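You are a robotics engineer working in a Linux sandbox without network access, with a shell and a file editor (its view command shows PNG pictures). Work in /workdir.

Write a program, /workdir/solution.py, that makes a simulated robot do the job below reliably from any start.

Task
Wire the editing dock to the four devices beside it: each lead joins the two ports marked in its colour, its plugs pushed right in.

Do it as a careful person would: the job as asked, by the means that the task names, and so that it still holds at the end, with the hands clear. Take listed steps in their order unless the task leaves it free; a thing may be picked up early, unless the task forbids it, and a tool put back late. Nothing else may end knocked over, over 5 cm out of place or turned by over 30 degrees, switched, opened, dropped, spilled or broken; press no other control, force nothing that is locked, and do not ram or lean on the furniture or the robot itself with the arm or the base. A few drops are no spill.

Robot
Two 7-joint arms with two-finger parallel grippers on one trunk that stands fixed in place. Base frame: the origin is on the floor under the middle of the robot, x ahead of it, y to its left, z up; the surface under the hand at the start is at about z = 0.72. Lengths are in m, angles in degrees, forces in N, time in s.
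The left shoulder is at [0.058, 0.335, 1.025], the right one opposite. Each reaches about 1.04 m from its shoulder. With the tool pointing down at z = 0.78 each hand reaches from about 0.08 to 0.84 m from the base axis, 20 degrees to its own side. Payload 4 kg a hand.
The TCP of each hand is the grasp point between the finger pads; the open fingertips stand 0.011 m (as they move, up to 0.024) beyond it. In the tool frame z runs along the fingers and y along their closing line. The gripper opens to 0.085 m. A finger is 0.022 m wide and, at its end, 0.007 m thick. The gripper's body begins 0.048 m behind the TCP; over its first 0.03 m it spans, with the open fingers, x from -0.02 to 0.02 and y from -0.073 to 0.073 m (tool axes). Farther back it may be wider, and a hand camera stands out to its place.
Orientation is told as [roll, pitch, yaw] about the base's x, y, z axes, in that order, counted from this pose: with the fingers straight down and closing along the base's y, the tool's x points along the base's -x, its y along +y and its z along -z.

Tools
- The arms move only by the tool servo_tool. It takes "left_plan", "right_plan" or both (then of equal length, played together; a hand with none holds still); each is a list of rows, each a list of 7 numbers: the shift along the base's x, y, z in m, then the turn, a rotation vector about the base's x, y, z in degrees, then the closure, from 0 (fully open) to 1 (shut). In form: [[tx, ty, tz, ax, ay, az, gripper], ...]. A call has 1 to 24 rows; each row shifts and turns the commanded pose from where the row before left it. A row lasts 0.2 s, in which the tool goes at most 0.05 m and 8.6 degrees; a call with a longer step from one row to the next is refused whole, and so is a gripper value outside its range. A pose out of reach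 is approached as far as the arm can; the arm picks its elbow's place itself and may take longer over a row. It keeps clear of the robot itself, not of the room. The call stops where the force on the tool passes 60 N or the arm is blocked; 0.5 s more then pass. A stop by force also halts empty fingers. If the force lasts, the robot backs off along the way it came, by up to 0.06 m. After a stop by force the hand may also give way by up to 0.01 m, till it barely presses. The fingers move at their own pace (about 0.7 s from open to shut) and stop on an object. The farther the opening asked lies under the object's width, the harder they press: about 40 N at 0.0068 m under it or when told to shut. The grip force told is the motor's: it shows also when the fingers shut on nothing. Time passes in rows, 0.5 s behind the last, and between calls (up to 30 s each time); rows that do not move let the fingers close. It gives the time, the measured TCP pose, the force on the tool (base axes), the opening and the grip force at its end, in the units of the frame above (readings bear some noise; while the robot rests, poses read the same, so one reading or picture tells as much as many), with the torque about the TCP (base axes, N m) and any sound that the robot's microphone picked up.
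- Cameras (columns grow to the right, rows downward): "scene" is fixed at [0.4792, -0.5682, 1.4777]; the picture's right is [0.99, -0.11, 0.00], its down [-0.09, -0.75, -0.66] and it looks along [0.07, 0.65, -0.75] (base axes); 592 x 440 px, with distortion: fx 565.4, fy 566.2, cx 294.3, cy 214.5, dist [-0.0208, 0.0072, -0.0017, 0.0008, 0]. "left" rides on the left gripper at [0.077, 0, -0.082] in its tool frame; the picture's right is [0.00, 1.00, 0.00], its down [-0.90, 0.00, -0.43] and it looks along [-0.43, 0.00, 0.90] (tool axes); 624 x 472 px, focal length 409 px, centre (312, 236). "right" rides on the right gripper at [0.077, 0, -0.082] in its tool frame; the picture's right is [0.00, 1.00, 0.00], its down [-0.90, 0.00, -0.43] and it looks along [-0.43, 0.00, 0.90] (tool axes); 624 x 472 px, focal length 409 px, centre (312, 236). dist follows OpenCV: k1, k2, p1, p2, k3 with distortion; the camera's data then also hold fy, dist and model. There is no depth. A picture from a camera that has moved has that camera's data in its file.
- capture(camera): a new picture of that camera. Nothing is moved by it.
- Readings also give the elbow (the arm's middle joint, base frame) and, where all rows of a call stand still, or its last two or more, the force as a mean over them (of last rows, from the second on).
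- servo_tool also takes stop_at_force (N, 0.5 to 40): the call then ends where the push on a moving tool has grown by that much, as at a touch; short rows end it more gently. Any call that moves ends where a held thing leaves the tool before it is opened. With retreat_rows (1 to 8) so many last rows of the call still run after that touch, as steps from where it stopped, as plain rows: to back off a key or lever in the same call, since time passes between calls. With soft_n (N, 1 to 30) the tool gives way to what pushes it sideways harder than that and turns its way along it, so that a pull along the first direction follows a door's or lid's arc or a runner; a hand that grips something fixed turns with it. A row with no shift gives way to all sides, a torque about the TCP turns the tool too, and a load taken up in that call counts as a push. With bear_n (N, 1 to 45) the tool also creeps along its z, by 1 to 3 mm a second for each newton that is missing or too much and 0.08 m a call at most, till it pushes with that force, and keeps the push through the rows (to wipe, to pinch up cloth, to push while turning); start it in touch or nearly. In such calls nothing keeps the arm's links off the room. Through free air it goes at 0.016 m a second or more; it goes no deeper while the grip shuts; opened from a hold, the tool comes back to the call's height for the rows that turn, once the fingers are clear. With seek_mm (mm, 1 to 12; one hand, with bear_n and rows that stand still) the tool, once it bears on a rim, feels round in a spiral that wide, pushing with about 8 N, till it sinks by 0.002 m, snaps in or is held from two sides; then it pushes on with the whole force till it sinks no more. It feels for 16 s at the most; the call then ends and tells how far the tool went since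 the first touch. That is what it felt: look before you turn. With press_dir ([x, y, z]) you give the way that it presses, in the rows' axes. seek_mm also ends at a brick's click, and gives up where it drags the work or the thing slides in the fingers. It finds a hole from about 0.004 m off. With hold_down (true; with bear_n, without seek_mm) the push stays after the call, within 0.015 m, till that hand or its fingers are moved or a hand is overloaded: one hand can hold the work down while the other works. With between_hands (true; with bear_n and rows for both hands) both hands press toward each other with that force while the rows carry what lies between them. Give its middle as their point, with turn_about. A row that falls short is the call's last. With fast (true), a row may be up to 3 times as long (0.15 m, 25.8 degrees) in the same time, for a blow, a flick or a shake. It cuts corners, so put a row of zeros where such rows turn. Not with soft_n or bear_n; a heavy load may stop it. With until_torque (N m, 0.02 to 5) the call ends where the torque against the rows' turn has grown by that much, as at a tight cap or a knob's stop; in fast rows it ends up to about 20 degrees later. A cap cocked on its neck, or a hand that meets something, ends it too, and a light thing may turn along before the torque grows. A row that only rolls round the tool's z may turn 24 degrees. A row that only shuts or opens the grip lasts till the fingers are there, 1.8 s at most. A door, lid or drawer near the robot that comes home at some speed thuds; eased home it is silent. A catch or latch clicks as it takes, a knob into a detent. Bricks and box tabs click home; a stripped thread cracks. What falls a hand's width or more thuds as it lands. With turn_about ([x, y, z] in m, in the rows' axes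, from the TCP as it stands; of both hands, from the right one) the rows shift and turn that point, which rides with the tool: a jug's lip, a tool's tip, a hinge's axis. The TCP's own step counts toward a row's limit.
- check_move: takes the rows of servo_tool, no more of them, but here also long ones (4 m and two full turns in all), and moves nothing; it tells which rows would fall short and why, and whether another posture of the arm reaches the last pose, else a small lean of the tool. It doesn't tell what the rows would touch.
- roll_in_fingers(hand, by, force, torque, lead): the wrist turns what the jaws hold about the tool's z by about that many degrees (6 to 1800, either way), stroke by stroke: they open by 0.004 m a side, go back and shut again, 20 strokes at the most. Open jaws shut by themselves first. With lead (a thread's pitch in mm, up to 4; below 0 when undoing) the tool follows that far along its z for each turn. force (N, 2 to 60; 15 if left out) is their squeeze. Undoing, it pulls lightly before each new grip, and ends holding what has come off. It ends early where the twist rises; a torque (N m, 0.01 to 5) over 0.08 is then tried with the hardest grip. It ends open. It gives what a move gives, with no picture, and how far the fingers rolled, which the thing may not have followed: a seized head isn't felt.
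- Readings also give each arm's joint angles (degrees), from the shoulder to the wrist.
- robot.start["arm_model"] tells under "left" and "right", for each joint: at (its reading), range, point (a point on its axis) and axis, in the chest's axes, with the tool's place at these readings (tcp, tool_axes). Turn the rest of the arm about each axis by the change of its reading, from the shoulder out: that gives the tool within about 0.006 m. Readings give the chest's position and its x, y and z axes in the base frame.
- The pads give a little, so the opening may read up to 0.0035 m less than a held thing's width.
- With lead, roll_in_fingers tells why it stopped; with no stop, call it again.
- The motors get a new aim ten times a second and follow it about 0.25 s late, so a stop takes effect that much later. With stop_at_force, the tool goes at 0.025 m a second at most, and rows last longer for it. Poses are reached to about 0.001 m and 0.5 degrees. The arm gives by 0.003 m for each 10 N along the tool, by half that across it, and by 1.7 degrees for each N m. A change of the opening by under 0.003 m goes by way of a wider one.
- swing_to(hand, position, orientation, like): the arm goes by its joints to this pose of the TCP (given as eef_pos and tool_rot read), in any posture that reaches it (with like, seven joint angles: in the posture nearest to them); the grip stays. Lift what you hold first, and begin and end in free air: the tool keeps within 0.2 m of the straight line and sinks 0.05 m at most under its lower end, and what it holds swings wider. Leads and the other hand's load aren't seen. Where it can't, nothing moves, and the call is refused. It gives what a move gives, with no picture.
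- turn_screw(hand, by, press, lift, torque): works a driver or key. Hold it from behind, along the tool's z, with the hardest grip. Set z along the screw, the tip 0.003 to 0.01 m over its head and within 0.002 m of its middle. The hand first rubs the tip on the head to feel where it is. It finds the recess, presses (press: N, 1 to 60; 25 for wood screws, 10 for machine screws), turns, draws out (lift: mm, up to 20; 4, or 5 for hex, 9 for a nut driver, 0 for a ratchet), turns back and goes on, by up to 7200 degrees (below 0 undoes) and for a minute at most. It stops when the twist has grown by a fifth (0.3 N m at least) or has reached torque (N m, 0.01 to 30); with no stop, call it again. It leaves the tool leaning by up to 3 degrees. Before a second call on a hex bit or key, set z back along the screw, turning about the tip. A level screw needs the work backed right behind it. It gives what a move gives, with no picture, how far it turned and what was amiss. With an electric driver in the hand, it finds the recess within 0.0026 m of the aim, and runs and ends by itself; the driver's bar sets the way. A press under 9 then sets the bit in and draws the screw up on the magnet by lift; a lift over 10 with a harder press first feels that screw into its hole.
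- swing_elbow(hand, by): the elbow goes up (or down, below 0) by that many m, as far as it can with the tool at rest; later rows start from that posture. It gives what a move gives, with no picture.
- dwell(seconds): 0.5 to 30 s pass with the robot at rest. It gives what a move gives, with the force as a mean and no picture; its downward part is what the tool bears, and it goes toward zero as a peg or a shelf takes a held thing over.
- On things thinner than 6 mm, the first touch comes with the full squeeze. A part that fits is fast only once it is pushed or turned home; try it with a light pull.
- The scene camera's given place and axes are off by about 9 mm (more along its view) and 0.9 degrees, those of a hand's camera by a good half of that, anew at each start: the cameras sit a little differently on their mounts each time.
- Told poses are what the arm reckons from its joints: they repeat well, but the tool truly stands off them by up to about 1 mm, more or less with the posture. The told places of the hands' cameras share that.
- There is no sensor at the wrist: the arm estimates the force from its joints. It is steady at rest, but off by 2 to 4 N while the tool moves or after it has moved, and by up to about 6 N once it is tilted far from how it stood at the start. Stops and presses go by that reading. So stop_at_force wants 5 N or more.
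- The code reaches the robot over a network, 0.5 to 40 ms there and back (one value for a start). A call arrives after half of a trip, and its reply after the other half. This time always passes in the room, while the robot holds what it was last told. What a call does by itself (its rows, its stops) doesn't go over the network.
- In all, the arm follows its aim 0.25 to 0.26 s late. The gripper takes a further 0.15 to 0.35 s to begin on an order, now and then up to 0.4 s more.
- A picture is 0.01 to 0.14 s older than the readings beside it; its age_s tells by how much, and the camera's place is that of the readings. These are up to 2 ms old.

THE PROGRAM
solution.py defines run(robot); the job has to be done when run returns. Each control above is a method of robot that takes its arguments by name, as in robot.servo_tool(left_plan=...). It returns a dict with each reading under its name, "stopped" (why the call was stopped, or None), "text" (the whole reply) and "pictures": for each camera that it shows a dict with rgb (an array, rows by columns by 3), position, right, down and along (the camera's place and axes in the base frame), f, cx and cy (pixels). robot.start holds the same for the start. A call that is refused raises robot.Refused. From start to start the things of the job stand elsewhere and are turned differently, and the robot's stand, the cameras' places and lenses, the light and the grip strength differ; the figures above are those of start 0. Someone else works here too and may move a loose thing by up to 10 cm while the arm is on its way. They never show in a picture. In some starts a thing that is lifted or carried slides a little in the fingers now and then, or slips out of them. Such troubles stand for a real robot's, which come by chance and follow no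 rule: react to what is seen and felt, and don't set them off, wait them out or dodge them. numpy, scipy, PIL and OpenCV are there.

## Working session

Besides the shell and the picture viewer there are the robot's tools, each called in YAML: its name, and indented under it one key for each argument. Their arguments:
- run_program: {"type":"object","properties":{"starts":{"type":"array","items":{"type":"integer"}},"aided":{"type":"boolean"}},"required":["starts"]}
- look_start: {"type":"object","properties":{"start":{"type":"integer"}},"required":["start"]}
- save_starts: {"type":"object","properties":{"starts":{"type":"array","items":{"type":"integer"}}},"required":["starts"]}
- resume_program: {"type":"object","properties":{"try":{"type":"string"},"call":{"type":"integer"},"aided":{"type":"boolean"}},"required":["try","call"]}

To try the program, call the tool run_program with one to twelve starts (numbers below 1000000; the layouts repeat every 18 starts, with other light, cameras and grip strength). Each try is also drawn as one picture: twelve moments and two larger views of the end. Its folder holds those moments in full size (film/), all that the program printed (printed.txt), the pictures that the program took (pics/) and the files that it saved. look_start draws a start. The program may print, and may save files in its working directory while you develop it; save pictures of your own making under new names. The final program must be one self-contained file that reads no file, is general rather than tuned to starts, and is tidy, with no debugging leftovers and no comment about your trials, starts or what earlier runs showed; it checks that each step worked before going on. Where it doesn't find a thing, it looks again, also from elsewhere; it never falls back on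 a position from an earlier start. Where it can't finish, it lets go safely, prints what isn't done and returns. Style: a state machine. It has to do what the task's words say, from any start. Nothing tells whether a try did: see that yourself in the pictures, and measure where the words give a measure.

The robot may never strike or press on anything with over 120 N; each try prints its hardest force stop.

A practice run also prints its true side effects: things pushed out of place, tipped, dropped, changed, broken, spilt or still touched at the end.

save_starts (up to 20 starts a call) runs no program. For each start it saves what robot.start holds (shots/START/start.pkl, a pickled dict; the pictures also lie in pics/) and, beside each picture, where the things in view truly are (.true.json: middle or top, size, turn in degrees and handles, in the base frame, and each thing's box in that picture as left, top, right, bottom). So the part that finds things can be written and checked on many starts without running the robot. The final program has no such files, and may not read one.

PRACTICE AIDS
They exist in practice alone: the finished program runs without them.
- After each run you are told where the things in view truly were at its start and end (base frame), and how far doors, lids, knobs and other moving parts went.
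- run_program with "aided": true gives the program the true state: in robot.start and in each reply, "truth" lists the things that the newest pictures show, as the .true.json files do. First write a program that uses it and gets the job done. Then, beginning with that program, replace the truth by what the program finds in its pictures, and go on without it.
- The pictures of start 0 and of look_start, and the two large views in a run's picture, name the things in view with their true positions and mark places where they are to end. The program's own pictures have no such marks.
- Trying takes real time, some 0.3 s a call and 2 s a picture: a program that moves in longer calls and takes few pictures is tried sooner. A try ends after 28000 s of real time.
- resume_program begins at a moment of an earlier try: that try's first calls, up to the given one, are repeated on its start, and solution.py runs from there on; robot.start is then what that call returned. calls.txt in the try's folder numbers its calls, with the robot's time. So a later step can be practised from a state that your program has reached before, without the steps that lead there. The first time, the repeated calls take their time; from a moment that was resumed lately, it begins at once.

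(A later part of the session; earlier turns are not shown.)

```bash
cd /workdir; sed -n 860,1270p solution.py
```

```text
        return obstacles(self.connected)

    def withdraw(self):
        self.arm.rise(BOARD_HEIGHT + TRAVEL_HEIGHT)
        self.arm.park()

    def use(self, arm):
        """Make this arm the working one, with the other out of its way."""
        if self.arm not in (arm, None):
            self.withdraw()
        self.arm = arm
        self.board[2, 3] = arm.board_height or BOARD_HEIGHT

    def reachable(self, pose):
        return any(arm.board_height and arm.reaches(self.board @ pose) for arm in self.arms)

    def in_reach(self, pose):
        return self.arm.reaches(self.board @ pose)

    def choose_arm(self, *poses):
        """Use the arm that reaches these poses (board frame) best, but keep the present one if it does so easily."""
        def effort(arm):
            return max(arm.stretch(self.board @ pose) + (arm.sign * (self.board @ pose)[1, 3] < -ACROSS) for pose in poses)

        if effort(self.arm) > EASY:
            self.use(min((arm for arm in self.arms if arm.board_height), key=effort))

    def travel(self, pose, opening=WIDE_OPEN):
        """Take the empty hand over the devices to a pose (board frame), coming down along the fingers."""
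        self.arm.rise(BOARD_HEIGHT + TRAVEL_HEIGHT)
        self.arm.elbow_out()
        self.arm.closure = 1 - opening / WIDE_OPEN
        above = pose @ frame((0, 0, max(TRAVEL_HEIGHT - pose[2, 3], 0) / pose[2, 2]))
        self.arm.move(*(self.arm.nearest_reachable(self.board @ place) for place in (above, pose)))

    def track_board(self, view):
        """Bring the board's pose up to date from a view. Returns whether the view showed enough of it."""
        board, _, rings = fit_board([view], self.board, 0.006)
        moved = np.linalg.norm(board[:2, 3] - self.board[:2, 3]) > 0.003
        if len(rings) < (2 if moved else 1):
            rough = spot_board(view, self.board[2, 3])
            board, _, rings = fit_board([view], self.board if rough is None else rough, 0.02)
            if len(rings) < 3:
                return False
        self.board = board
        return True

    def close_in(self):
        """Carry out the planned grasp."""
        landing, beside, final = (self.board @ pose for pose in self.grasp)
        self.arm.settle(landing @ frame((0, 0, 0.04)), step=0.02)
        self.arm.feel(landing)
        self.arm.move(beside, final, step=0.005, turn=2.5)
        self.arm.grip(0)

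    def holds_plug(self):
        return abs(self.arm.opening - self.port.kind.width) < 0.0022

    def hand_for(self, plug):
        """The hand's pose in the base frame that puts the held plug at this pose (board frame)."""
        return self.board @ plug @ inv(self.held)

    def held_plug(self):
        """The held plug's pose in the board frame."""
        return inv(self.board) @ self.arm.pose @ self.held

    def view_ports(self, *ports):
        pose = aim_camera((-0.01, np.mean([port.y for port in ports]), PORT_HEIGHT), 0.25, 0, 12, 0)
        self.choose_arm(pose)
        self.travel(pose)
        view = self.arm.look()
        self.track_board(view)
        return view

    def plug_in_port(self, view, port):
        """The pose (board frame) of the plug that this view shows in a port or hanging from its mouth, or None."""
        fits = [fit_plug([view], self.board @ port_frame(port) @ frame((-gap, 0, 0)), port.colour, port.kind,
                         (0.003, 0.0005, 0.0003, 1, 1.5, 1.5)) for gap in (0.001, port.kind.tip)]
        plug, seen = fits[fits[1][1] > fits[0][1] + 0.1]
        if seen < 0.45:
            return None
        plug = inv(self.board) @ plug
        hanging = port_frame(port) @ frame((0.001 - port.kind.tip, 0, -0.003), 0, 18)
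        return hanging if plug[0, 3] < 0.001 - port.kind.tip else plug

    def seated(self, view, port):
        plug = self.plug_in_port(view, port)
        return plug is not None and plug[0, 3] > -0.002

    # ------------------------------------------------------------ states: getting to know the place

    def get_ready(self):
        for arm in self.arms:
            arm.get_ready()
            arm.park()
        return self.find_board

    def find_board(self):
        """Look round with both hands until the port marks are in view."""
        self.searches += 1
        if self.arm:
            self.withdraw()
        if self.searches > 6:
            print("The dock was not found.")
            return self.finish
        for (reach, pitch), heading, arm in product(((0.36, 18), (0.26, 8)), (-15, 25, -40, 60), self.arms[::-1]):
            arm.closure = 0.0
            arm.move(frame(arm.shoulder, heading * arm.sign) @ frame((reach, 0, 0), 15 * arm.sign, pitch))
            board = spot_board(arm.look(), BOARD_HEIGHT)
            arm.park()
            if board is not None:
                self.board = board
                return self.calibrate
        return self.find_board

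    def calibrate(self):
        """Measure the board from several sides, and with it the errors of each arm and its camera."""
        for arm in self.arms:
            poses = [aim_camera((0, 0.06 * arm.sign, PORT_HEIGHT), *view) for view in CALIBRATION_VIEWS]
            first = self.board @ poses[0]
            if arm.board_height or arm.stretch(first) > FARTHEST + 0.02 or arm.sign * first[1, 3] < 0.08 - ACROSS:
                continue
            self.use(arm)
            self.travel(poses[0])
            views, biases = [], []
            for pose in poses:
                arm.elbow_out()
                arm.move(arm.nearest_reachable(self.board @ pose))
                views.append(arm.look())
                biases.append(arm.bias + views[-1].told[:3, 3] - apply(arm.pose, CAMERA))
                if len(views) == 1 and (rough := spot_board(views[0], BOARD_HEIGHT)) is not None:
                    self.board = rough
            board, _, rings = fit_board(views, self.board, 0.018, calibrate=True, height_slack=0.02)
            if len(rings) < (28 if self.searches == 1 else 15):
                return self.find_board
            arm.bias = np.mean(biases, 0)
            # The views tell the height least well, so a small difference from the expected one is mostly put aside.
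            board[2, 3] -= 0.7 * np.clip(board[2, 3] - BOARD_HEIGHT - arm.bias[2], -0.003, 0.003)
            self.board, arm.errors, _ = fit_board(views, board, 0.004, calibrate=True)
            arm.board_height = self.board[2, 3]
        ready = [arm for arm in self.arms if arm.board_height]
        if not ready:
            return self.find_board
        self.use(self.arm if self.arm in ready else ready[0])
        return self.next_port

    # ------------------------------------------------------------ states: one plug

    def next_port(self):
        if SERVER in self.done or DOCK_BLUE in self.done or self.tries[ASIDE] > 2:
            self.done.add(ASIDE)
        waiting = [port for port in STEPS if port not in self.done and self.tries[port] < MAX_TRIES]
        if not waiting:
            return self.inspect
        self.port = min(waiting, key=lambda port: self.tries[port] // 5)
        self.tries[self.port] += 1
        if self.arm.contorted():
            self.withdraw()
            self.arm.get_ready()
        return self.check_port if self.port in self.entered else self.find_plug

    def check_port(self):
        """A plug that is only partly in its port is taken from there, to be put in afresh."""
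        self.overview = self.view_ports(self.port)
        self.plug = self.plug_in_port(self.overview, self.port)
        if self.plug is None:
            return self.find_plug
        if self.plug[0, 3] < -0.002:
            return self.approach
        self.done.add(self.port)
        return self.next_port

    def find_plug(self):
        """Look the board over for a free plug that fits the port."""
        port = self.port
        kinds = {other.kind for other in PORTS if other.colour == port.colour and other not in self.done}
        places = sorted((port.look_at, -0.22, 0, 0.22), key=lambda y: abs(y - port.look_at))
        for x, y in [(-0.11, y) for y in places if not 0 < abs(y - port.look_at) < 0.1] + [(-0.19, y) for y in places[1:]]:
            pose = frame((x, y, 0.20), 0, 2 if x > -0.15 else 5)
            self.choose_arm(pose)
            self.travel(pose)
            view = self.arm.look()
            if not self.track_board(view) and x > -0.15:
                return self.find_board
            found = []
            plan = Plan(view, self.board, port.kind.height / 2, (-0.14, y), 0.24, self.boxes)
            for rough in spot_plugs(plan, port.colour, port.kind)[:4]:
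                fits = {kind: fit_lying_plug(view, rough, port.colour, kind) for kind in kinds}
                plug, seen = fits[port.kind]
                if seen >= max(0.55, *(other for _, other in fits.values())) and cable_behind(plan, plug, port) > 0.15:
                    plug = inv(self.board) @ plug
                    found.append((seen - 2 * abs(plug[1, 3] - port.look_at), plug))
            if found:
                self.overview, self.plug = view, max(found, key=lambda entry: entry[0])[1]
                return self.approach
        print(f"No free plug was seen for the {port.name}.")
        return self.next_port

    def approach(self):
        """Hover over the plug, measure it from two places, and choose how the fingers come down."""
        port = self.port
        if port is ASIDE and self.plug[1, 3] < port.y + 0.015:
            self.done.add(port)
            return self.next_port
        opening = port.kind.width + FINGER_ROOM
        grasp = plan_grasp(grasp_spot(self.plug, port.kind), opening, self.reachable, self.boxes)
        if grasp is None:
            return self.tug
        self.choose_arm(grasp.final, port_frame(port) @ frame((-PAD_SETBACK, 0, 0), 0, TILT))
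        arm, hover, points = self.arm, grasp.beside @ frame((0, 0, 0.06)), gripper_points(opening)
        beside = max((hover @ frame((0, side, 0.015)) for side in (-0.05, 0.05)),
                     key=lambda pose: min(clearance(pose, points, self.boxes), 0.02) + self.in_reach(pose))
        self.travel(beside, opening)
        arm.elbow_out()
        views = [arm.look()]
        arm.move(arm.nearest_reachable(self.board @ hover), step=0.025)
        views.append(arm.look())
        plug, seen = fit_plug(views, self.board @ self.plug, port.colour, port.kind, (0.004, 0.003, 0.002, 4, 5, 4))
        plan = Plan(views[0], self.board, port.kind.height / 2, self.plug[:2, 3], 0.08, self.boxes)
        if seen < 0.45 or cable_behind(plan, plug, port) < -0.2:
            return self.tug if self.tries[port] % 3 == 0 else self.next_port
        self.plug = inv(self.board) @ plug
        spot = grasp_spot(self.plug, port.kind)
        cables = spot_cables([self.overview, *views], self.board, apply(spot, (-0.017, 0, 0)), port.colour, self.boxes)
        self.grasp = plan_grasp(spot, opening, self.in_reach, self.boxes, landing_places(spot, port, self.connected), cables)
        return self.take if self.grasp else self.tug

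    def take(self):
        arm = self.arm
        landing, beside, final = (self.board @ pose for pose in self.grasp)
        slide = (landing - beside)[:3, 3]
        if slide.any():
            arm.move(frame(slide) @ arm.pose, step=0.025)
        self.close_in()
        if not self.holds_plug():
            print(f"The fingers missed the plug for the {self.port.name}.")
            return self.let_go
        held = inv(arm.pose) @ frame((final - beside)[:3, 3] * [1, 1, 0]) @ self.board @ self.plug
        self.held = frame(held[:3, 3] * [1, 0, 1], 0, angles(held)[1], angles(held)[2] / 2)
        self.aims = 0
        if slide.any():
            arm.move(frame(slide + (0, 0, 0.003)) @ arm.pose, step=0.01)
        return self.put_aside if self.port is ASIDE else self.carry

    def put_aside(self):
        """Draw the plug along the board's front, out of the way."""
        self.lay(frame((np.clip(self.held_plug()[0, 3], -0.165, -0.15), self.port.y, 0), -90), 0.012)
        if self.holds_plug():
            self.done.add(self.port)
        return self.let_go

    def carry(self):
        arm = self.arm
        if np.linalg.norm((self.held_plug() - port_frame(self.port))[:3, 3]) < 0.018:
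            arm.move(frame(-0.03 * self.board[:3, 0]) @ arm.pose, step=0.005)
            return self.aim
        arm.move(arm.nearest_reachable(frame((0, 0, 0.035)) @ arm.pose, 10), step=0.015)
        way = way_to_port(self.held_plug(), self.port, self.connected)
        arm.move(*(arm.nearest_reachable(self.hand_for(pose), 20) for pose in way), step=0.022, turn=6)
        return self.aim

    def aim(self):
        """Hold the plug in front of its port, and measure both the board and the plug in the fingers."""
        arm, port = self.arm, self.port
        before = self.hand_for(frame((-0.085, port.y, 0.048)))
        arm.move(arm.nearest_reachable(before, 15), step=0.02, turn=6)
        arm.elbow_out()
        view = arm.look()
        plug, seen = fit_held_plug(view, arm.pose @ self.held, port.colour, port.kind)
        held = inv(arm.pose) @ plug
        if not self.holds_plug():
            return self.let_go
        if seen < 0.3 or np.linalg.norm((held - self.held)[:3, 3]) > 0.006:
            print(f"The plug for the {port.name} has slid in the fingers.")
            return self.set_down
        if clearance(port_frame(port) @ inv(held), gripper_points(port.kind.width), obstacles()) < 0.0015:
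            return self.set_down
        self.held = held
        if not self.track_board(view):
            arm.move(arm.nearest_reachable(self.board @ frame((-0.09, 0.7 * port.y, 0.15), 0, 12)), step=0.025)
            found = self.track_board(arm.look())
            arm.move(arm.nearest_reachable(self.hand_for(frame((-0.085, port.y, 0.048))), 15), step=0.025)
            if not found:
                return self.set_down
        return self.insert

    def insert(self):
        """Feel the plug into the port and push till it snaps home."""
        arm, port = self.arm, self.port
        height, pitch, roll = AIM_CHANGES[self.aims]
        self.aims += 1

        def poised(gap):
            # Pushing tips the hand forward, so the plug starts with its nose a little up.
            return self.hand_for(frame((-gap, port.y, PORT_HEIGHT + height), 0, 3 + pitch, roll) @ frame((-port.kind.tip, 0, 0)))

        arm.move(poised(0.02), step=0.02)
        arm.settle(poised(0.005))
        arm.heard = ""
        self.entered.add(port)
        arm.play(np.zeros((3, 6)), bear_n=15, seek_mm=5, press_dir=self.board[:3, 0].tolist())
        if "snap" not in arm.heard and self.holds_plug() and self.held_plug()[0, 3] > 0.003 - port.kind.tip:
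            self.rock_home()
        if not self.holds_plug():
            return self.let_go
        if "snap" in arm.heard:
            return self.release
        arm.move(frame(-0.025 * self.board[:3, 0]) @ arm.pose, step=0.005)
        return self.aim if self.aims < len(AIM_CHANGES) else self.set_down

    def rock_home(self):
        """Push a plug that has entered its port harder, rocking it a little."""
        arm = self.arm
        inward, left = self.board[:3, 0], self.board[:3, 1]
        pivot = (arm.pose @ self.held)[:3, 3] - apply(arm.pose, (0, 0, FINGERTIP))
        turns = [-1.5 * left] * 2 + [1.5 * sign * inward for sign in (1, 1, -1, -1, -1, -1, 1, 1)] + [0 * left] * 3
        arm.play([np.r_[0, 0, 0, turn] for turn in turns], bear_n=18, press_dir=inward.tolist(), turn_about=pivot.tolist())

    def release(self):
        """Let the plug go and see that it sits right in."""
        arm, port = self.arm, self.port
        arm.grip(port.kind.width + FINGER_ROOM)
        self.held = None
        arm.move(arm.pose @ frame((0, 0, 0.025)), step=0.01)
        if self.seated(self.view_ports(port), port):
            print(f"Connected: {port.name}.")
            self.done.add(port)
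        else:
            print(f"The plug is not right in the {port.name}.")
        return self.next_port

    # ------------------------------------------------------------ states: trouble and the end

    def tug(self):
        """Draw a plug that the fingers cannot get at into the open, by its cable."""
        port, opening = self.port, CABLE + 0.012
        sleeve = level(self.plug) @ frame((-port.kind.length - RELIEF, 0, CABLE / 2), 180)
        plan = Plan(self.overview, self.board, CABLE / 2, sleeve[:2, 3], 0.16, self.boxes)
        for place in trace_cable(plan, port.colour, self.board @ sleeve)[3::2]:
            spot = level(inv(self.board) @ place) @ frame((0, 0, -0.002), 180)
            cables = spot_cables([self.overview], self.board, spot[:2, 3], port.colour, self.boxes)
            self.grasp = plan_grasp(spot, opening, self.reachable, self.boxes, cables=cables)
            if self.grasp:
                break
        else:
            print(f"The plug for the {port.name} lies where the hand has no room.")
            return self.next_port
        self.choose_arm(self.grasp.final)
        self.travel(self.grasp.landing @ frame((0, 0, 0.06)), opening)
        self.close_in()
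        if self.arm.opening > 0.001:
            pull = np.array([-0.075, np.clip(port.y, self.plug[1, 3] - 0.05, self.plug[1, 3] + 0.05)]) - self.plug[:2, 3]
            pull *= min(1, 0.08 / np.linalg.norm(pull))
            self.arm.move(frame((0, 0, 0.007)) @ self.arm.pose)
            self.arm.feel(frame(self.board[:3, :3] @ (*pull, 0)) @ self.arm.pose)
        return self.let_go

    def lay(self, spot, lift):
        """Bring the held plug down on a spot of the board, from this height."""
        over, on = (self.hand_for(spot @ frame((0, 0, self.port.kind.height / 2 + height))) for height in (lift, 0.003))
        here = self.arm.pose
        here[2, 3] = max(here[2, 3], over[2, 3])
        self.arm.move(*(self.arm.nearest_reachable(pose, 15) for pose in (here, over, on)), step=0.015, turn=6)

    def set_down(self):
        """Lay the held plug on the board to take it afresh."""
        plug = self.held_plug()
        self.lay(frame((np.clip(plug[0, 3], -0.12, -0.05), np.clip(plug[1, 3], -0.27, 0.27), 0), angles(plug)[0]), 0.03)
        return self.let_go

    def let_go(self):
        self.held = None
        self.arm.grip(min(self.arm.opening + 0.012, WIDE_OPEN))
        self.arm.rise(BOARD_HEIGHT + TRAVEL_HEIGHT)
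        return self.next_port

    def recover(self):
        """After a move that was stopped: put down what is held, once, and start that plug afresh."""
        if self.port is None:
            return self.find_board
        if self.held is not None and self.holds_plug() and self.aims < 10:
            self.aims = 10
            return self.set_down
        return self.let_go

    def inspect(self):
        """Look at every connected plug once more; one that has come loose is connected again."""
        self.inspections += 1
        for group in (PORTS[:2], PORTS[2:6], PORTS[6:]):
            view = self.view_ports(*group)
            for port in self.done.intersection(group):
                if not self.seated(view, port):
                    print(f"The plug has come loose from the {port.name}.")
                    self.done.remove(port)
        retry = any(port not in self.done and self.tries[port] < MAX_TRIES for port in PORTS)
        return self.next_port if retry and self.inspections < 4 else self.finish

    def finish(self):
        if self.arm:
            self.withdraw()
        missing = [port.name for port in PORTS if port not in self.done]
        print("Not done: no plug in the " + ", ".join(missing) + "." if missing else "All four leads are connected.")
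        return None


def run(robot):
    Wiring(robot).run()
```

run_program:
  starts: [5005,5009,5010,5011,5012,5013,5014,5015,5016,5017,5018,5019]

```text
start 5005: the program ran to its end; ended at 1007 s after 706 calls; force stops 0; side effects: none; picture: runs/023_start5005/film.png
truly, at the start (base frame, m): red lead middle [0.409, 0.47, 0.733]; red plug middle [0.567, 0.316, 0.736], turned -134.0 degrees; red plug middle [0.253, 0.622, 0.735], turned 46.0 degrees; blue lead middle [0.359, 0.418, 0.733]; blue plug middle [0.517, 0.265, 0.736], turned -134.0 degrees; blue plug middle [0.202, 0.57, 0.735], turned 46.0 degrees; white lead middle [0.478, 0.453, 0.734]; white plug middle [0.321, 0.605, 0.736], turned 46.0 degrees; white plug middle [0.635, 0.301, 0.736], turned -134.0 degrees; yellow lead middle [0.428, 0.402, 0.734]; yellow plug middle [0.268, 0.557, 0.737], turned 46.0 degrees; yellow plug middle [0.588, 0.247, 0.737], turned -134.0 degrees; dock board middle [0.461, 0.478, 0.788], turned -44.0 degrees
truly, at the end (base frame, m): red lead middle [0.277, 0.543, 0.745]; red plug middle [0.428, 0.545, 0.762], turned -44.0 degrees; red plug middle [0.28, 0.687, 0.762], turned -43.0 degrees; blue lead middle [0.372, 0.469, 0.751]; blue plug middle [0.461, 0.513, 0.763], turned -44.0 degrees; blue plug middle [0.358, 0.612, 0.763], turned 139.0 degrees; white lead middle [0.456, 0.392, 0.755]; white plug middle [0.494, 0.479, 0.763], turned -46.0 degrees; white plug middle [0.601, 0.376, 0.764], turned -44.0 degrees; yellow lead middle [0.375, 0.384, 0.707]; yellow plug middle [0.299, 0.353, 0.54], turned 3.0 degrees; yellow plug middle [0.531, 0.449, 0.763], turned -44.0 degrees; dock board middle [0.461, 0.479, 0.788], turned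 -44.0 degrees
Connected: dock (white).
Connected: preview screen.
The plug for the picture server has slid in the fingers.
The fingers missed the plug for the picture server.
The fingers missed the plug for the picture server.
The fingers missed the plug for the picture server.
The fingers missed the plug for the dock (yellow).
Connected: backup unit.
Connected: dock (red).
Connected: dock (blue).
Connected: card reader.
The fingers missed the plug for the picture server.
Connected: dock (yellow).
The plug has come loose from the preview screen.
Connected: preview screen.
Not done: no plug in the picture server.

start 5009: the program ran to its end; ended at 417 s after 321 calls; force stops 0; side effects: none; picture: runs/023_start5009/film.png
truly, at the start (base frame, m): red lead middle [0.427, 0.453, 0.733]; red plug middle [0.584, 0.298, 0.736], turned -135.0 degrees; red plug middle [0.273, 0.607, 0.735], turned 45.0 degrees; blue lead middle [0.377, 0.402, 0.733]; blue plug middle [0.533, 0.247, 0.736], turned -135.0 degrees; blue plug middle [0.222, 0.556, 0.735], turned 45.0 degrees; white lead middle [0.496, 0.436, 0.734]; white plug middle [0.341, 0.59, 0.736], turned 45.0 degrees; white plug middle [0.651, 0.282, 0.736], turned -135.0 degrees; yellow lead middle [0.445, 0.385, 0.734]; yellow plug middle [0.287, 0.542, 0.737], turned 45.0 degrees; yellow plug middle [0.603, 0.228, 0.737], turned -135.0 degrees; dock board middle [0.479, 0.461, 0.788], turned -45.0 degrees
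truly, at the end (base frame, m): red lead middle [0.294, 0.53, 0.747]; red plug middle [0.446, 0.528, 0.763], turned -45.0 degrees; red plug middle [0.301, 0.672, 0.763], turned -45.0 degrees; blue lead middle [0.343, 0.476, 0.745]; blue plug middle [0.48, 0.495, 0.763], turned -45.0 degrees; blue plug middle [0.377, 0.597, 0.762], turned -45.0 degrees; white lead middle [0.48, 0.336, 0.745]; white plug middle [0.512, 0.461, 0.762], turned -45.0 degrees; white plug middle [0.618, 0.357, 0.763], turned -44.0 degrees; yellow lead middle [0.546, 0.281, 0.747]; yellow plug middle [0.549, 0.431, 0.763], turned -45.0 degrees; yellow plug middle [0.699, 0.281, 0.763], turned -45.0 degrees; dock board middle [0.479, 0.461, 0.788], turned -45.0 degrees
Connected: dock (white).
Connected: preview screen.
Connected: picture server.
Connected: dock (yellow).
Connected: backup unit.
Connected: dock (red).
Connected: dock (blue).
Connected: card reader.
All four leads are connected.

start 5010: the program ran to its end; ended at 449 s after 322 calls; force stops 0; side effects: none; picture: runs/023_start5010/film.png
truly, at the start (base frame, m): red lead middle [0.627, -0.002, 0.733]; red plug middle [0.636, -0.223, 0.736], turned -178.0 degrees; red plug middle [0.618, 0.216, 0.735], turned 2.0 degrees; blue lead middle [0.555, -0.005, 0.733]; blue plug middle [0.564, -0.226, 0.736], turned -178.0 degrees; blue plug middle [0.547, 0.213, 0.735], turned 2.0 degrees; white lead middle [0.666, -0.062, 0.734]; white plug middle [0.657, 0.156, 0.736], turned 2.0 degrees; white plug middle [0.674, -0.28, 0.736], turned -178.0 degrees; yellow lead middle [0.594, -0.065, 0.734]; yellow plug middle [0.585, 0.158, 0.737], turned 2.0 degrees; yellow plug middle [0.602, -0.287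, 0.737], turned -178.0 degrees; dock board middle [0.67, -0.032, 0.788], turned -88.0 degrees
truly, at the end (base frame, m): red lead middle [0.582, 0.146, 0.747]; red plug middle [0.692, 0.04, 0.763], turned -88.0 degrees; red plug middle [0.684, 0.244, 0.762], turned -88.0 degrees; blue lead middle [0.579, 0.061, 0.746]; blue plug middle [0.694, -0.008, 0.763], turned -87.0 degrees; blue plug middle [0.688, 0.137, 0.763], turned -88.0 degrees; white lead middle [0.586, -0.122, 0.746]; white plug middle [0.695, -0.054, 0.763], turned -88.0 degrees; white plug middle [0.701, -0.202, 0.762], turned -88.0 degrees; yellow lead middle [0.596, -0.209, 0.746]; yellow plug middle [0.701, -0.101, 0.763], turned -88.0 degrees; yellow plug middle [0.709, -0.313, 0.763], turned -88.0 degrees
Connected: dock (white).
Connected: preview screen.
Connected: picture server.
Connected: dock (yellow).
Connected: backup unit.
Connected: dock (red).
Connected: dock (blue).
Connected: card reader.
All four leads are connected.

start 5011: the program ran to its end; ended at 476 s after 342 calls; force stops 0; side effects: none; picture: runs/023_start5011/film.png
truly, at the start (base frame, m): red lead middle [0.644, 0.059, 0.733]; red plug middle [0.635, -0.162, 0.736], turned 178.0 degrees; red plug middle [0.654, 0.277, 0.735], turned -2.0 degrees; blue lead middle [0.573, 0.062, 0.733]; blue plug middle [0.563, -0.159, 0.736], turned 178.0 degrees; blue plug middle [0.582, 0.28, 0.735], turned -2.0 degrees; white lead middle [0.678, -0.004, 0.734]; white plug middle [0.687, 0.215, 0.736], turned -2.0 degrees; white plug middle [0.669, -0.222, 0.736], turned 178.0 degrees; yellow lead middle [0.606, -0.001, 0.734]; yellow plug middle [0.615, 0.222, 0.737], turned -2.0 degrees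; yellow plug middle [0.597, -0.223, 0.737], turned 178.0 degrees; dock board middle [0.685, 0.026, 0.788], turned -92.0 degrees
truly, at the end (base frame, m): red lead middle [0.611, 0.21, 0.746]; red plug middle [0.713, 0.095, 0.763], turned -93.0 degrees; blue lead middle [0.605, 0.134, 0.744]; blue plug middle [0.71, 0.049, 0.762], turned -92.0 degrees; blue plug middle [0.716, 0.193, 0.762], turned -92.0 degrees; white lead middle [0.593, -0.059, 0.746]; white plug middle [0.708, 0.001, 0.763], turned -92.0 degrees; white plug middle [0.701, -0.147, 0.762], turned -92.0 degrees; yellow lead middle [0.597, -0.145, 0.746]; yellow plug middle [0.71, -0.046, 0.763], turned -92.0 degrees; yellow plug middle [0.701, -0.258, 0.763], turned -92.0 degrees
Connected: dock (white).
Connected: preview screen.
Connected: picture server.
Connected: dock (yellow).
Connected: backup unit.
Connected: dock (red).
Connected: dock (blue).
Connected: card reader.
All four leads are connected.

start 5012: the program ran to its end; ended at 480 s after 343 calls; force stops 0; side effects: none; picture: runs/023_start5012/film.png
truly, at the start (base frame, m): red lead middle [0.631, -0.015, 0.733]; red plug middle [0.636, -0.236, 0.736], turned -179.0 degrees; red plug middle [0.626, 0.203, 0.735], turned 1.0 degrees; blue lead middle [0.559, -0.017, 0.733]; blue plug middle [0.564, -0.237, 0.736], turned -179.0 degrees; blue plug middle [0.554, 0.201, 0.735], turned 1.0 degrees; white lead middle [0.668, -0.075, 0.734]; white plug middle [0.663, 0.143, 0.736], turned 1.0 degrees; white plug middle [0.673, -0.294, 0.736], turned -179.0 degrees; yellow lead middle [0.596, -0.077, 0.734]; yellow plug middle [0.591, 0.146, 0.737], turned 1.0 degrees; yellow plug middle [0.601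, -0.299, 0.737], turned -179.0 degrees; dock board middle [0.674, -0.045, 0.788], turned -89.0 degrees
truly, at the end (base frame, m): red lead middle [0.588, 0.134, 0.746]; red plug middle [0.697, 0.026, 0.763], turned -89.0 degrees; red plug middle [0.692, 0.23, 0.762], turned -88.0 degrees; blue lead middle [0.586, 0.058, 0.746]; blue plug middle [0.698, -0.021, 0.763], turned -89.0 degrees; blue plug middle [0.694, 0.123, 0.762], turned -89.0 degrees; white lead middle [0.587, -0.135, 0.745]; white plug middle [0.698, -0.068, 0.763], turned -89.0 degrees; white plug middle [0.701, -0.217, 0.762], turned -89.0 degrees; yellow lead middle [0.596, -0.222, 0.746]; yellow plug middle [0.703, -0.115, 0.763], turned -89.0 degrees; yellow plug middle [0.707, -0.328, 0.763], turned -89.0 degrees
Connected: dock (white).
Connected: preview screen.
Connected: picture server.
Connected: dock (yellow).
Connected: backup unit.
Connected: dock (red).
Connected: dock (blue).
Connected: card reader.
All four leads are connected.

start 5013: the program ran to its end; ended at 455 s after 329 calls; force stops 0; side effects: none; picture: runs/023_start5013/film.png
truly, at the start (base frame, m): red lead middle [0.641, 0.004, 0.733]; red plug middle [0.638, -0.216, 0.736], turned 179.0 degrees; red plug middle [0.643, 0.222, 0.735], turned -1.0 degrees; blue lead middle [0.569, 0.005, 0.733]; blue plug middle [0.566, -0.216, 0.736], turned 179.0 degrees; blue plug middle [0.571, 0.223, 0.735], turned -1.0 degrees; white lead middle [0.676, -0.057, 0.734]; white plug middle [0.678, 0.161, 0.736], turned -1.0 degrees; white plug middle [0.674, -0.276, 0.736], turned 179.0 degrees; yellow lead middle [0.604, -0.056, 0.734]; yellow plug middle [0.606, 0.166, 0.737], turned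 -1.0 degrees; yellow plug middle [0.602, -0.279, 0.737], turned 179.0 degrees; dock board middle [0.682, -0.027, 0.788], turned -91.0 degrees
truly, at the end (base frame, m): red lead middle [0.602, 0.155, 0.748]; red plug middle [0.707, 0.043, 0.763], turned -91.0 degrees; red plug middle [0.709, 0.247, 0.763], turned -91.0 degrees; blue lead middle [0.595, 0.07, 0.745]; blue plug middle [0.707, -0.004, 0.763], turned -90.0 degrees; blue plug middle [0.708, 0.141, 0.762], turned -91.0 degrees; white lead middle [0.593, -0.115, 0.746]; white plug middle [0.706, -0.051, 0.763], turned -91.0 degrees; white plug middle [0.704, -0.199, 0.763], turned -91.0 degrees; yellow lead middle [0.6, -0.2, 0.747]; yellow plug middle [0.709, -0.098, 0.763], turned -91.0 degrees; yellow plug middle [0.707, -0.31, 0.763], turned -91.0 degrees
Connected: dock (white).
Connected: preview screen.
Connected: picture server.
Connected: dock (yellow).
Connected: backup unit.
Connected: dock (red).
Connected: dock (blue).
Connected: card reader.
All four leads are connected.

start 5014: the program ran to its end; ended at 475 s after 342 calls; force stops 0; side effects: none; picture: runs/023_start5014/film.png
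truly, at the start (base frame, m): red lead middle [0.634, 0.057, 0.733]; red plug middle [0.64, -0.164, 0.736], turned -178.0 degrees; red plug middle [0.629, 0.275, 0.735], turned 1.0 degrees; blue lead middle [0.562, 0.055, 0.733]; blue plug middle [0.568, -0.165, 0.736], turned -178.0 degrees; blue plug middle [0.557, 0.273, 0.735], turned 1.0 degrees; white lead middle [0.672, -0.003, 0.734]; white plug middle [0.666, 0.215, 0.736], turned 2.0 degrees; white plug middle [0.678, -0.222, 0.736], turned -179.0 degrees; yellow lead middle [0.6, -0.005, 0.734]; yellow plug middle [0.594, 0.217, 0.737], turned 2.0 degrees; yellow plug middle [0.606, -0.228, 0.737], turned -178.0 degrees; dock board middle [0.677, 0.027, 0.788], turned -89.0 degrees
truly, at the end (base frame, m): red lead middle [0.591, 0.206, 0.747]; red plug middle [0.7, 0.098, 0.763], turned -89.0 degrees; red plug middle [0.694, 0.303, 0.763], turned -89.0 degrees; blue lead middle [0.587, 0.123, 0.746]; blue plug middle [0.701, 0.051, 0.763], turned -88.0 degrees; blue plug middle [0.697, 0.195, 0.763], turned -88.0 degrees; white lead middle [0.591, -0.063, 0.745]; white plug middle [0.701, 0.004, 0.763], turned -89.0 degrees; white plug middle [0.705, -0.144, 0.763], turned -89.0 degrees; yellow lead middle [0.601, -0.15, 0.746]; yellow plug middle [0.706, -0.043, 0.763], turned -88.0 degrees; yellow plug middle [0.712, -0.255, 0.763], turned -88.0 degrees
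Connected: dock (white).
Connected: preview screen.
Connected: picture server.
Connected: dock (yellow).
Connected: backup unit.
Connected: dock (red).
Connected: dock (blue).
Connected: card reader.
All four leads are connected.

start 5015: the program ran to its end; ended at 501 s after 374 calls; force stops 0; side effects: none; picture: runs/023_start5015/film.png
truly, at the start (base frame, m): red lead middle [0.622, -0.016, 0.733]; red plug middle [0.622, -0.237, 0.736], turned 180.0 degrees; red plug middle [0.623, 0.202, 0.735], turned 0.0 degrees; blue lead middle [0.55, -0.016, 0.733]; blue plug middle [0.55, -0.237, 0.736], turned 180.0 degrees; blue plug middle [0.551, 0.202, 0.735], turned 0.0 degrees; white lead middle [0.658, -0.077, 0.734]; white plug middle [0.659, 0.141, 0.736], turned 0.0 degrees; white plug middle [0.658, -0.296, 0.736], turned 180.0 degrees; yellow lead middle [0.586, -0.077, 0.734]; yellow plug middle [0.587, 0.145, 0.737], turned 0.0 degrees; yellow plug middle [0.586, -0.3, 0.737], turned 180.0 degrees; dock board middle [0.664, -0.047, 0.788], turned -90.0 degrees
truly, at the end (base frame, m): red lead middle [0.583, 0.13, 0.746]; red plug middle [0.689, 0.023, 0.763], turned -90.0 degrees; red plug middle [0.689, 0.227, 0.763], turned -90.0 degrees; blue lead middle [0.576, 0.05, 0.746]; blue plug middle [0.689, -0.024, 0.763], turned -90.0 degrees; blue plug middle [0.689, 0.121, 0.762], turned -90.0 degrees; white lead middle [0.576, -0.135, 0.746]; white plug middle [0.688, -0.071, 0.763], turned -90.0 degrees; white plug middle [0.688, -0.219, 0.762], turned -90.0 degrees; yellow lead middle [0.583, -0.222, 0.746]; yellow plug middle [0.692, -0.118, 0.763], turned -90.0 degrees; yellow plug middle [0.691, -0.33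, 0.763], turned -90.0 degrees
Connected: dock (white).
Connected: preview screen.
Connected: picture server.
Connected: dock (yellow).
Connected: backup unit.
Connected: dock (red).
Connected: dock (blue).
Connected: card reader.
All four leads are connected.

start 5016: the program ran to its end; ended at 486 s after 349 calls; force stops 0; side effects: none; picture: runs/023_start5016/film.png
truly, at the start (base frame, m): red lead middle [0.656, -0.077, 0.733]; red plug middle [0.663, -0.297, 0.736], turned -178.0 degrees; red plug middle [0.649, 0.141, 0.735], turned 2.0 degrees; blue lead middle [0.584, -0.079, 0.733]; blue plug middle [0.591, -0.299, 0.736], turned -178.0 degrees; blue plug middle [0.577, 0.139, 0.735], turned 2.0 degrees; white lead middle [0.694, -0.137, 0.734]; white plug middle [0.687, 0.082, 0.736], turned 2.0 degrees; white plug middle [0.701, -0.355, 0.736], turned -178.0 degrees; yellow lead middle [0.622, -0.139, 0.734]; yellow plug middle [0.615, 0.084, 0.737], turned 2.0 degrees; yellow plug middle [0.629, -0.361, 0.737], turned -178.0 degrees; dock board middle [0.699, -0.106, 0.788], turned -88.0 degrees
truly, at the end (base frame, m): red lead middle [0.612, 0.072, 0.746]; red plug middle [0.721, -0.035, 0.762], turned -88.0 degrees; red plug middle [0.715, 0.169, 0.762], turned -88.0 degrees; blue lead middle [0.608, -0.011, 0.744]; blue plug middle [0.723, -0.082, 0.762], turned -88.0 degrees; blue plug middle [0.718, 0.063, 0.762], turned -89.0 degrees; white lead middle [0.614, -0.198, 0.746]; white plug middle [0.723, -0.129, 0.763], turned -88.0 degrees; white plug middle [0.728, -0.278, 0.763], turned -88.0 degrees; yellow lead middle [0.623, -0.283, 0.746]; yellow plug middle [0.729, -0.176, 0.763], turned -88.0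 degrees; yellow plug middle [0.735, -0.388, 0.763], turned -88.0 degrees
Connected: dock (white).
Connected: preview screen.
Connected: picture server.
Connected: dock (yellow).
Connected: backup unit.
Connected: dock (red).
Connected: dock (blue).
Connected: card reader.
All four leads are connected.

start 5017: the program ran to its end; ended at 518 s after 386 calls; force stops 0; side effects: none; picture: runs/023_start5017/film.png
truly, at the start (base frame, m): red lead middle [0.639, 0.089, 0.733]; red plug middle [0.627, -0.131, 0.736], turned 177.0 degrees; red plug middle [0.652, 0.307, 0.735], turned -3.0 degrees; blue lead middle [0.568, 0.093, 0.733]; blue plug middle [0.555, -0.127, 0.736], turned 177.0 degrees; blue plug middle [0.58, 0.311, 0.735], turned -3.0 degrees; white lead middle [0.672, 0.026, 0.734]; white plug middle [0.684, 0.244, 0.736], turned -3.0 degrees; white plug middle [0.66, -0.192, 0.736], turned 177.0 degrees; yellow lead middle [0.6, 0.03, 0.734]; yellow plug middle [0.612, 0.252, 0.737], turned -3.0 degrees; yellow plug middle [0.588, -0.192, 0.737], turned 177.0 degrees; dock board middle [0.68, 0.056, 0.788], turned -93.0 degrees
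truly, at the end (base frame, m): red lead middle [0.607, 0.238, 0.75]; red plug middle [0.708, 0.125, 0.763], turned -93.0 degrees; red plug middle [0.719, 0.329, 0.763], turned -93.0 degrees; blue lead middle [0.585, 0.194, 0.739]; blue plug middle [0.705, 0.078, 0.762], turned -93.0 degrees; blue plug middle [0.662, 0.34, 0.735], turned -62.0 degrees; white lead middle [0.587, -0.027, 0.745]; white plug middle [0.702, 0.031, 0.762], turned -94.0 degrees; white plug middle [0.693, -0.117, 0.763], turned -93.0 degrees; yellow lead middle [0.589, -0.114, 0.747]; yellow plug middle [0.703, -0.016, 0.763], turned -93.0 degrees; yellow plug middle [0.691, -0.228, 0.763], turned -93.0 degrees
Connected: dock (white).
Connected: preview screen.
Connected: picture server.
Connected: dock (yellow).
Connected: backup unit.
Connected: dock (red).
Connected: dock (blue).
The plug for the card reader lies where the hand has no room.
The plug for the card reader lies where the hand has no room.
The plug for the card reader lies where the hand has no room.
The plug for the card reader lies where the hand has no room.
The plug for the card reader lies where the hand has no room.
The plug for the card reader lies where the hand has no room.
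The plug for the card reader lies where the hand has no room.
The plug for the card reader lies where the hand has no room.
Not done: no plug in the card reader.

start 5018: the program ran to its end; ended at 491 s after 353 calls; force stops 0; side effects: none; picture: runs/023_start5018/film.png
truly, at the start (base frame, m): red lead middle [0.636, -0.036, 0.733]; red plug middle [0.63, -0.256, 0.736], turned 178.0 degrees; red plug middle [0.643, 0.182, 0.735], turned -2.0 degrees; blue lead middle [0.564, -0.034, 0.733]; blue plug middle [0.558, -0.254, 0.736], turned 178.0 degrees; blue plug middle [0.571, 0.184, 0.735], turned -2.0 degrees; white lead middle [0.671, -0.098, 0.734]; white plug middle [0.677, 0.12, 0.736], turned -2.0 degrees; white plug middle [0.664, -0.316, 0.736], turned 178.0 degrees; yellow lead middle [0.599, -0.096, 0.734]; yellow plug middle [0.605, 0.127, 0.737], turned -2.0 degrees; yellow plug middle [0.592, -0.318, 0.737], turned 178.0 degrees; dock board middle [0.678, -0.068, 0.788], turned -92.0 degrees
truly, at the end (base frame, m): red lead middle [0.601, 0.115, 0.747]; red plug middle [0.704, 0.002, 0.763], turned -92.0 degrees; blue lead middle [0.592, 0.031, 0.745]; blue plug middle [0.703, -0.046, 0.763], turned -91.0 degrees; blue plug middle [0.706, 0.099, 0.762], turned -92.0 degrees; white lead middle [0.587, -0.154, 0.746]; white plug middle [0.7, -0.092, 0.763], turned -92.0 degrees; white plug middle [0.696, -0.241, 0.763], turned -92.0 degrees; yellow lead middle [0.591, -0.24, 0.746]; yellow plug middle [0.703, -0.139, 0.763], turned -92.0 degrees; yellow plug middle [0.697, -0.352, 0.763], turned -92.0 degrees
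Connected: dock (white).
Connected: preview screen.
Connected: picture server.
carry: stopped in row 3 (right hand): the held thing left the tool; the commanded pose is now the measured one
Connected: dock (yellow).
Connected: backup unit.
Connected: dock (red).
Connected: dock (blue).
Connected: card reader.
All four leads are connected.

start 5019: the program ran to its end; ended at 443 s after 327 calls; force stops 0; side effects: none; picture: runs/023_start5019/film.png
truly, at the start (base frame, m): red lead middle [0.648, 0.085, 0.733]; red plug middle [0.629, -0.134, 0.736], turned 175.0 degrees; red plug middle [0.668, 0.303, 0.735], turned -5.0 degrees; blue lead middle [0.577, 0.092, 0.733]; blue plug middle [0.557, -0.128, 0.736], turned 175.0 degrees; blue plug middle [0.596, 0.309, 0.735], turned -5.0 degrees; white lead middle [0.679, 0.021, 0.734]; white plug middle [0.698, 0.239, 0.736], turned -5.0 degrees; white plug middle [0.659, -0.196, 0.736], turned 175.0 degrees; yellow lead middle [0.607, 0.028, 0.734]; yellow plug middle [0.627, 0.25, 0.737], turned -5.0 degrees; yellow plug middle [0.587, -0.194, 0.737], turned 175.0 degrees; dock board middle [0.687, 0.051, 0.788], turned -95.0 degrees
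truly, at the end (base frame, m): red lead middle [0.622, 0.238, 0.747]; red plug middle [0.718, 0.119, 0.762], turned -95.0 degrees; red plug middle [0.736, 0.323, 0.763], turned -95.0 degrees; blue lead middle [0.609, 0.157, 0.744]; blue plug middle [0.714, 0.072, 0.763], turned -95.0 degrees; blue plug middle [0.726, 0.216, 0.762], turned -95.0 degrees; white lead middle [0.591, -0.029, 0.745]; white plug middle [0.709, 0.025, 0.763], turned -95.0 degrees; white plug middle [0.695, -0.122, 0.763], turned -95.0 degrees; yellow lead middle [0.591, -0.115, 0.746]; yellow plug middle [0.708, -0.022, 0.763], turned -95.0 degrees; yellow plug middle [0.689, -0.233, 0.763], turned -95.0 degrees
Connected: dock (white).
Connected: preview screen.
Connected: picture server.
Connected: dock (yellow).
Connected: backup unit.
Connected: dock (red).
Connected: dock (blue).
Connected: card reader.
All four leads are connected.
```

```bash
cd /workdir; ls runs/023_start5005 runs/023_start5005/film; ls runs/023_start5005/pics | wc -l; cat dev/pics.py; cat dev/build.sh; cat src/z_dev.py
```

```text
runs/023_start5005:
calls.txt
film
film.png
pics
printed.txt
solution.py

runs/023_start5005/film:
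00_0s.png
01_46s.png
02_74s.png
03_116s.png
04_163s.png
05_258s.png
06_327s.png
07_451s.png
08_624s.png
09_812s.png
10_904s.png
11_1007s.png
282
import sys,cv2,numpy as np,glob
d=sys.argv[1]; ims=[]
for n in sys.argv[2:]:
    f=glob.glob('%s/pics/%03d_*.png'%(d,int(n)))[0]
    im=cv2.resize(cv2.imread(f),(468,354),interpolation=cv2.INTER_AREA); im=np.clip((im/255.)**0.75*255,0,255).astype('uint8'); cv2.putText(im,f.split('/')[-1],(10,30),0,0.7,(0,255,255),2); ims.append(im)
while len(ims)%3: ims.append(ims[0]*0)
cv2.imwrite('view/a.png',np.vstack([np.hstack(ims[i:i+3]) for i in range(0,len(ims),3)]))
#!/bin/bash
# build.sh final | build.sh [state.pkl|-] [stop step]
cd /workdir
if [ "$1" = final ]; then cat src/[a-y]_*.py > solution.py; else cat src/[a-z]_*.py > solution.py
  if [ -f "$1" ]; then echo "import base64; _RESUME=pickle.loads(base64.b64decode('$(base64 -w0 $1)'))" >> solution.py; fi
  if [ -n "$2" ]; then echo "_STOP=$2" >> solution.py; fi
fi
python -m py_compile solution.py; python -m pyflakes solution.py 2>/dev/null | grep -v redefinition


# ======== development logging ========
import pickle, time as _time
np.set_printoptions(precision=4, suppress=True, linewidth=200)
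_KINDS={17:USB_A,14:USB_C,21:HDMI,15:RJ45}
_S={'n':0,'state':'','job':None,'truth':None,'calls':0}
_log=open('log.txt','w')
def _p(*a): print(*a,file=_log,flush=True)
def _fmt(D): return '%s %s'%((D[:3,3]*1e3).round(1),angles(D).round(1))
class _Proxy:
    def __init__(s,r): s._r=r; s.start=r.start; s.Refused=r.Refused; s.last=r.start
    def __getattr__(s,name):
        f=getattr(s._r,name)
        def call(**kw):
            out=f(**kw); _S['calls']+=1
            if name=='capture':
                _S['n']+=1; job=_S['job']; _S['truth']=out.get('truth')
                arm=[a for a in job.arms if a.side==kw['camera']][0]
                pickle.dump(dict(pictures=out['pictures'],truth=out.get('truth'),read={k:v for k,v in s.last.items() if k not in('pictures','arm_model')},tag=_S['state'],
                    extra=dict(board=None if job.board is None else job.board.copy(),mount=arm.errors,hand=arm.pose,bias=arm.bias,held=job.held,plug=job.plug,port=job.port and STEPS.index(job.port),done=[STEPS.index(p) for p in job.done])),open('cap_%03d.pkl'%_S['n'],'wb'))
                _p('   pic',_S['n'],kw['camera'])
            else:
                s.last=out
                extra=[l for l in out['text'].split('\n') if not l.startswith(('stops so','stopped','time','left_','right_','chest','left j','right j'))]
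                side='left' if 'left_plan' in kw or kw.get('hand')=='left' else 'right'
                F=np.array(out[side+'_wrist_force'])
                if out['stopped'] or extra or np.linalg.norm(F)>5: _p('   call',_S['calls'],side,'F',F,'w',out[side+'_grip_width'],(out['stopped'] or '')[:150],extra)
            return out
        return call
def _near(P,colour):
    best=None
    for t in _S['truth'] or []:
        if t['name']==colour+' plug':
            k=_KINDS[round(t['size'][0]*1000)]
            T=frame(t['centre'],t['yaw']+90,t['tilt']-90)@frame((t['size'][2]/2-k.tip,0,0)); T[:3,3]+=_S['job'].arm.bias
            if best is None or np.linalg.norm(T[:3,3]-P[:3,3])<np.linalg.norm(best[:3,3]-P[:3,3]): best=T
    return '' if best is None else 'err '+_fmt(inv(best)@P)
_fit_plug=fit_plug
def fit_plug(views,plug,colour,kind,spread):
    P,seen=_fit_plug(views,plug,colour,kind,spread)
    _p('   fit',colour,kind.name,len(views),'seen %.2f'%seen,'at',_fmt(inv(_S['job'].board)@P),'moved',_fmt(inv(plug)@P),_near(P,colour)); return P,seen
_fit_board=fit_board
def fit_board(views,board,slack,calibrate=False,**k):
    B,M,r=_fit_board(views,board,slack,calibrate,**k)
    _p('   board',len(r),'rings',_fmt(inv(board)@B),*(['abs',_fmt(B),'mount',(M[:3]*1e3).round(1),np.degrees(M[3:]).round(2)] if calibrate else [])); return B,M,r
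def _wrap(name):
    f=getattr(Wiring,name)
    def g(self):
        _S['state']=name
        if name in('next_port','carry','aim'):
            pickle.dump(dict(state=name,board=self.board,arm=self.arms.index(self.arm),arms=[(a.errors,a.bias,a.board_height,a.closure) for a in self.arms],done=[STEPS.index(p) for p in self.done],entered=[STEPS.index(p) for p in self.entered],
                tries=[self.tries[p] for p in STEPS],port=self.port and STEPS.index(self.port),held=self.held,start={k:self.robot.start[k] for k in('arm_model','chest position','chest axes')},calls=_S['calls']),open('state_%03d.pkl'%_S['calls'],'wb'))
        if name=='find_plug': _p('=====',self.port.name,'try',self.tries[self.port])
        info=''
        if name=='take': info='slide %.0f aside %.0f tilt %.0f roll %.0f'%((inv(self.grasp.beside)@self.grasp.landing)[0,3]*1e3,(inv(level(self.plug))@self.grasp.final)[1,3]*1e3,angles(self.grasp.final)[1],angles(self.grasp.beside)[2])
        if name in('carry','insert'): info='w %.4f held %s'%(self.arm.opening,_fmt(self.held))
        if name=='carry': info+=' dev '+_fmt(inv(self.board@self.grasp.final)@self.arm.pose)
        if name=='let_go': info='w %.4f at %s'%(self.arm.opening,_fmt(inv(self.board)@self.arm.pose))
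        if name=='release': info='plug at '+_fmt(inv(self.board@port_frame(self.port))@self.arm.pose@self.held)+' stretch %.3f'%self.arm.stretch(self.arm.pose)
        if name=='next_port' and not self.done: info='bias %s'%[(a.bias*1e3).round(1) for a in self.arms]
        _p(name,self.arm.side if self.arm else '','t=%.0f c=%d'%(self.robot.last['time'],_S['calls']),info,*([np.round(self.robot.last[self.arm.side+'_joint angles']).astype(int)[[2,5,6]]] if name in('take','aim','insert') else []))
        return f(self)
    g.__name__=name; setattr(Wiring,name,g)
for _n in [n for n,f in vars(Wiring).items() if callable(f) and f.__code__.co_argcount==1 and not f.__code__.co_flags&4 and n not in('run','holds_plug','held_plug','withdraw','close_in')]: _wrap(_n)
_print=print
def print(*a,**k):
    if 'file' in k: return _print(*a,**k)
    _print('>>',*a,file=_log,flush=True)
    if not str(a[0]).startswith('Connected'): _print(*a)
def run(robot):
    proxy=_Proxy(robot); st=globals().get('_RESUME')
    if st: proxy.start={**robot.start,**st['start']}
    job=_S['job']=Wiring(proxy)
    if st:
        job.board=st['board']; job.arm=job.arms[st['arm']]; job.done={STEPS[i] for i in st['done']}; job.tries=dict(zip(STEPS,st['tries'])); job.held=st['held']; job.entered={STEPS[i] for i in st.get('entered',st['done'])}; _S['calls']=st['calls']
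        job.port=None if st['port'] is None else STEPS[st['port']]
        for a,x in zip(job.arms,st['arms']): a.errors,a.bias,a.board_height,a.closure=x
        job.get_ready=getattr(job,st['state'])
    if globals().get('_STOP') is not None:
        orig=job.next_port
        def next_port():
            if STEPS[_STOP] in job.done:
                for y in(-0.19,0.19):
                    pose=frame((-0.13,y,0.26),0,0); job.choose_arm(pose); job.travel(pose); job.arm.look()
                return None
            return orig()
        job.next_port=next_port
    job.run()
```

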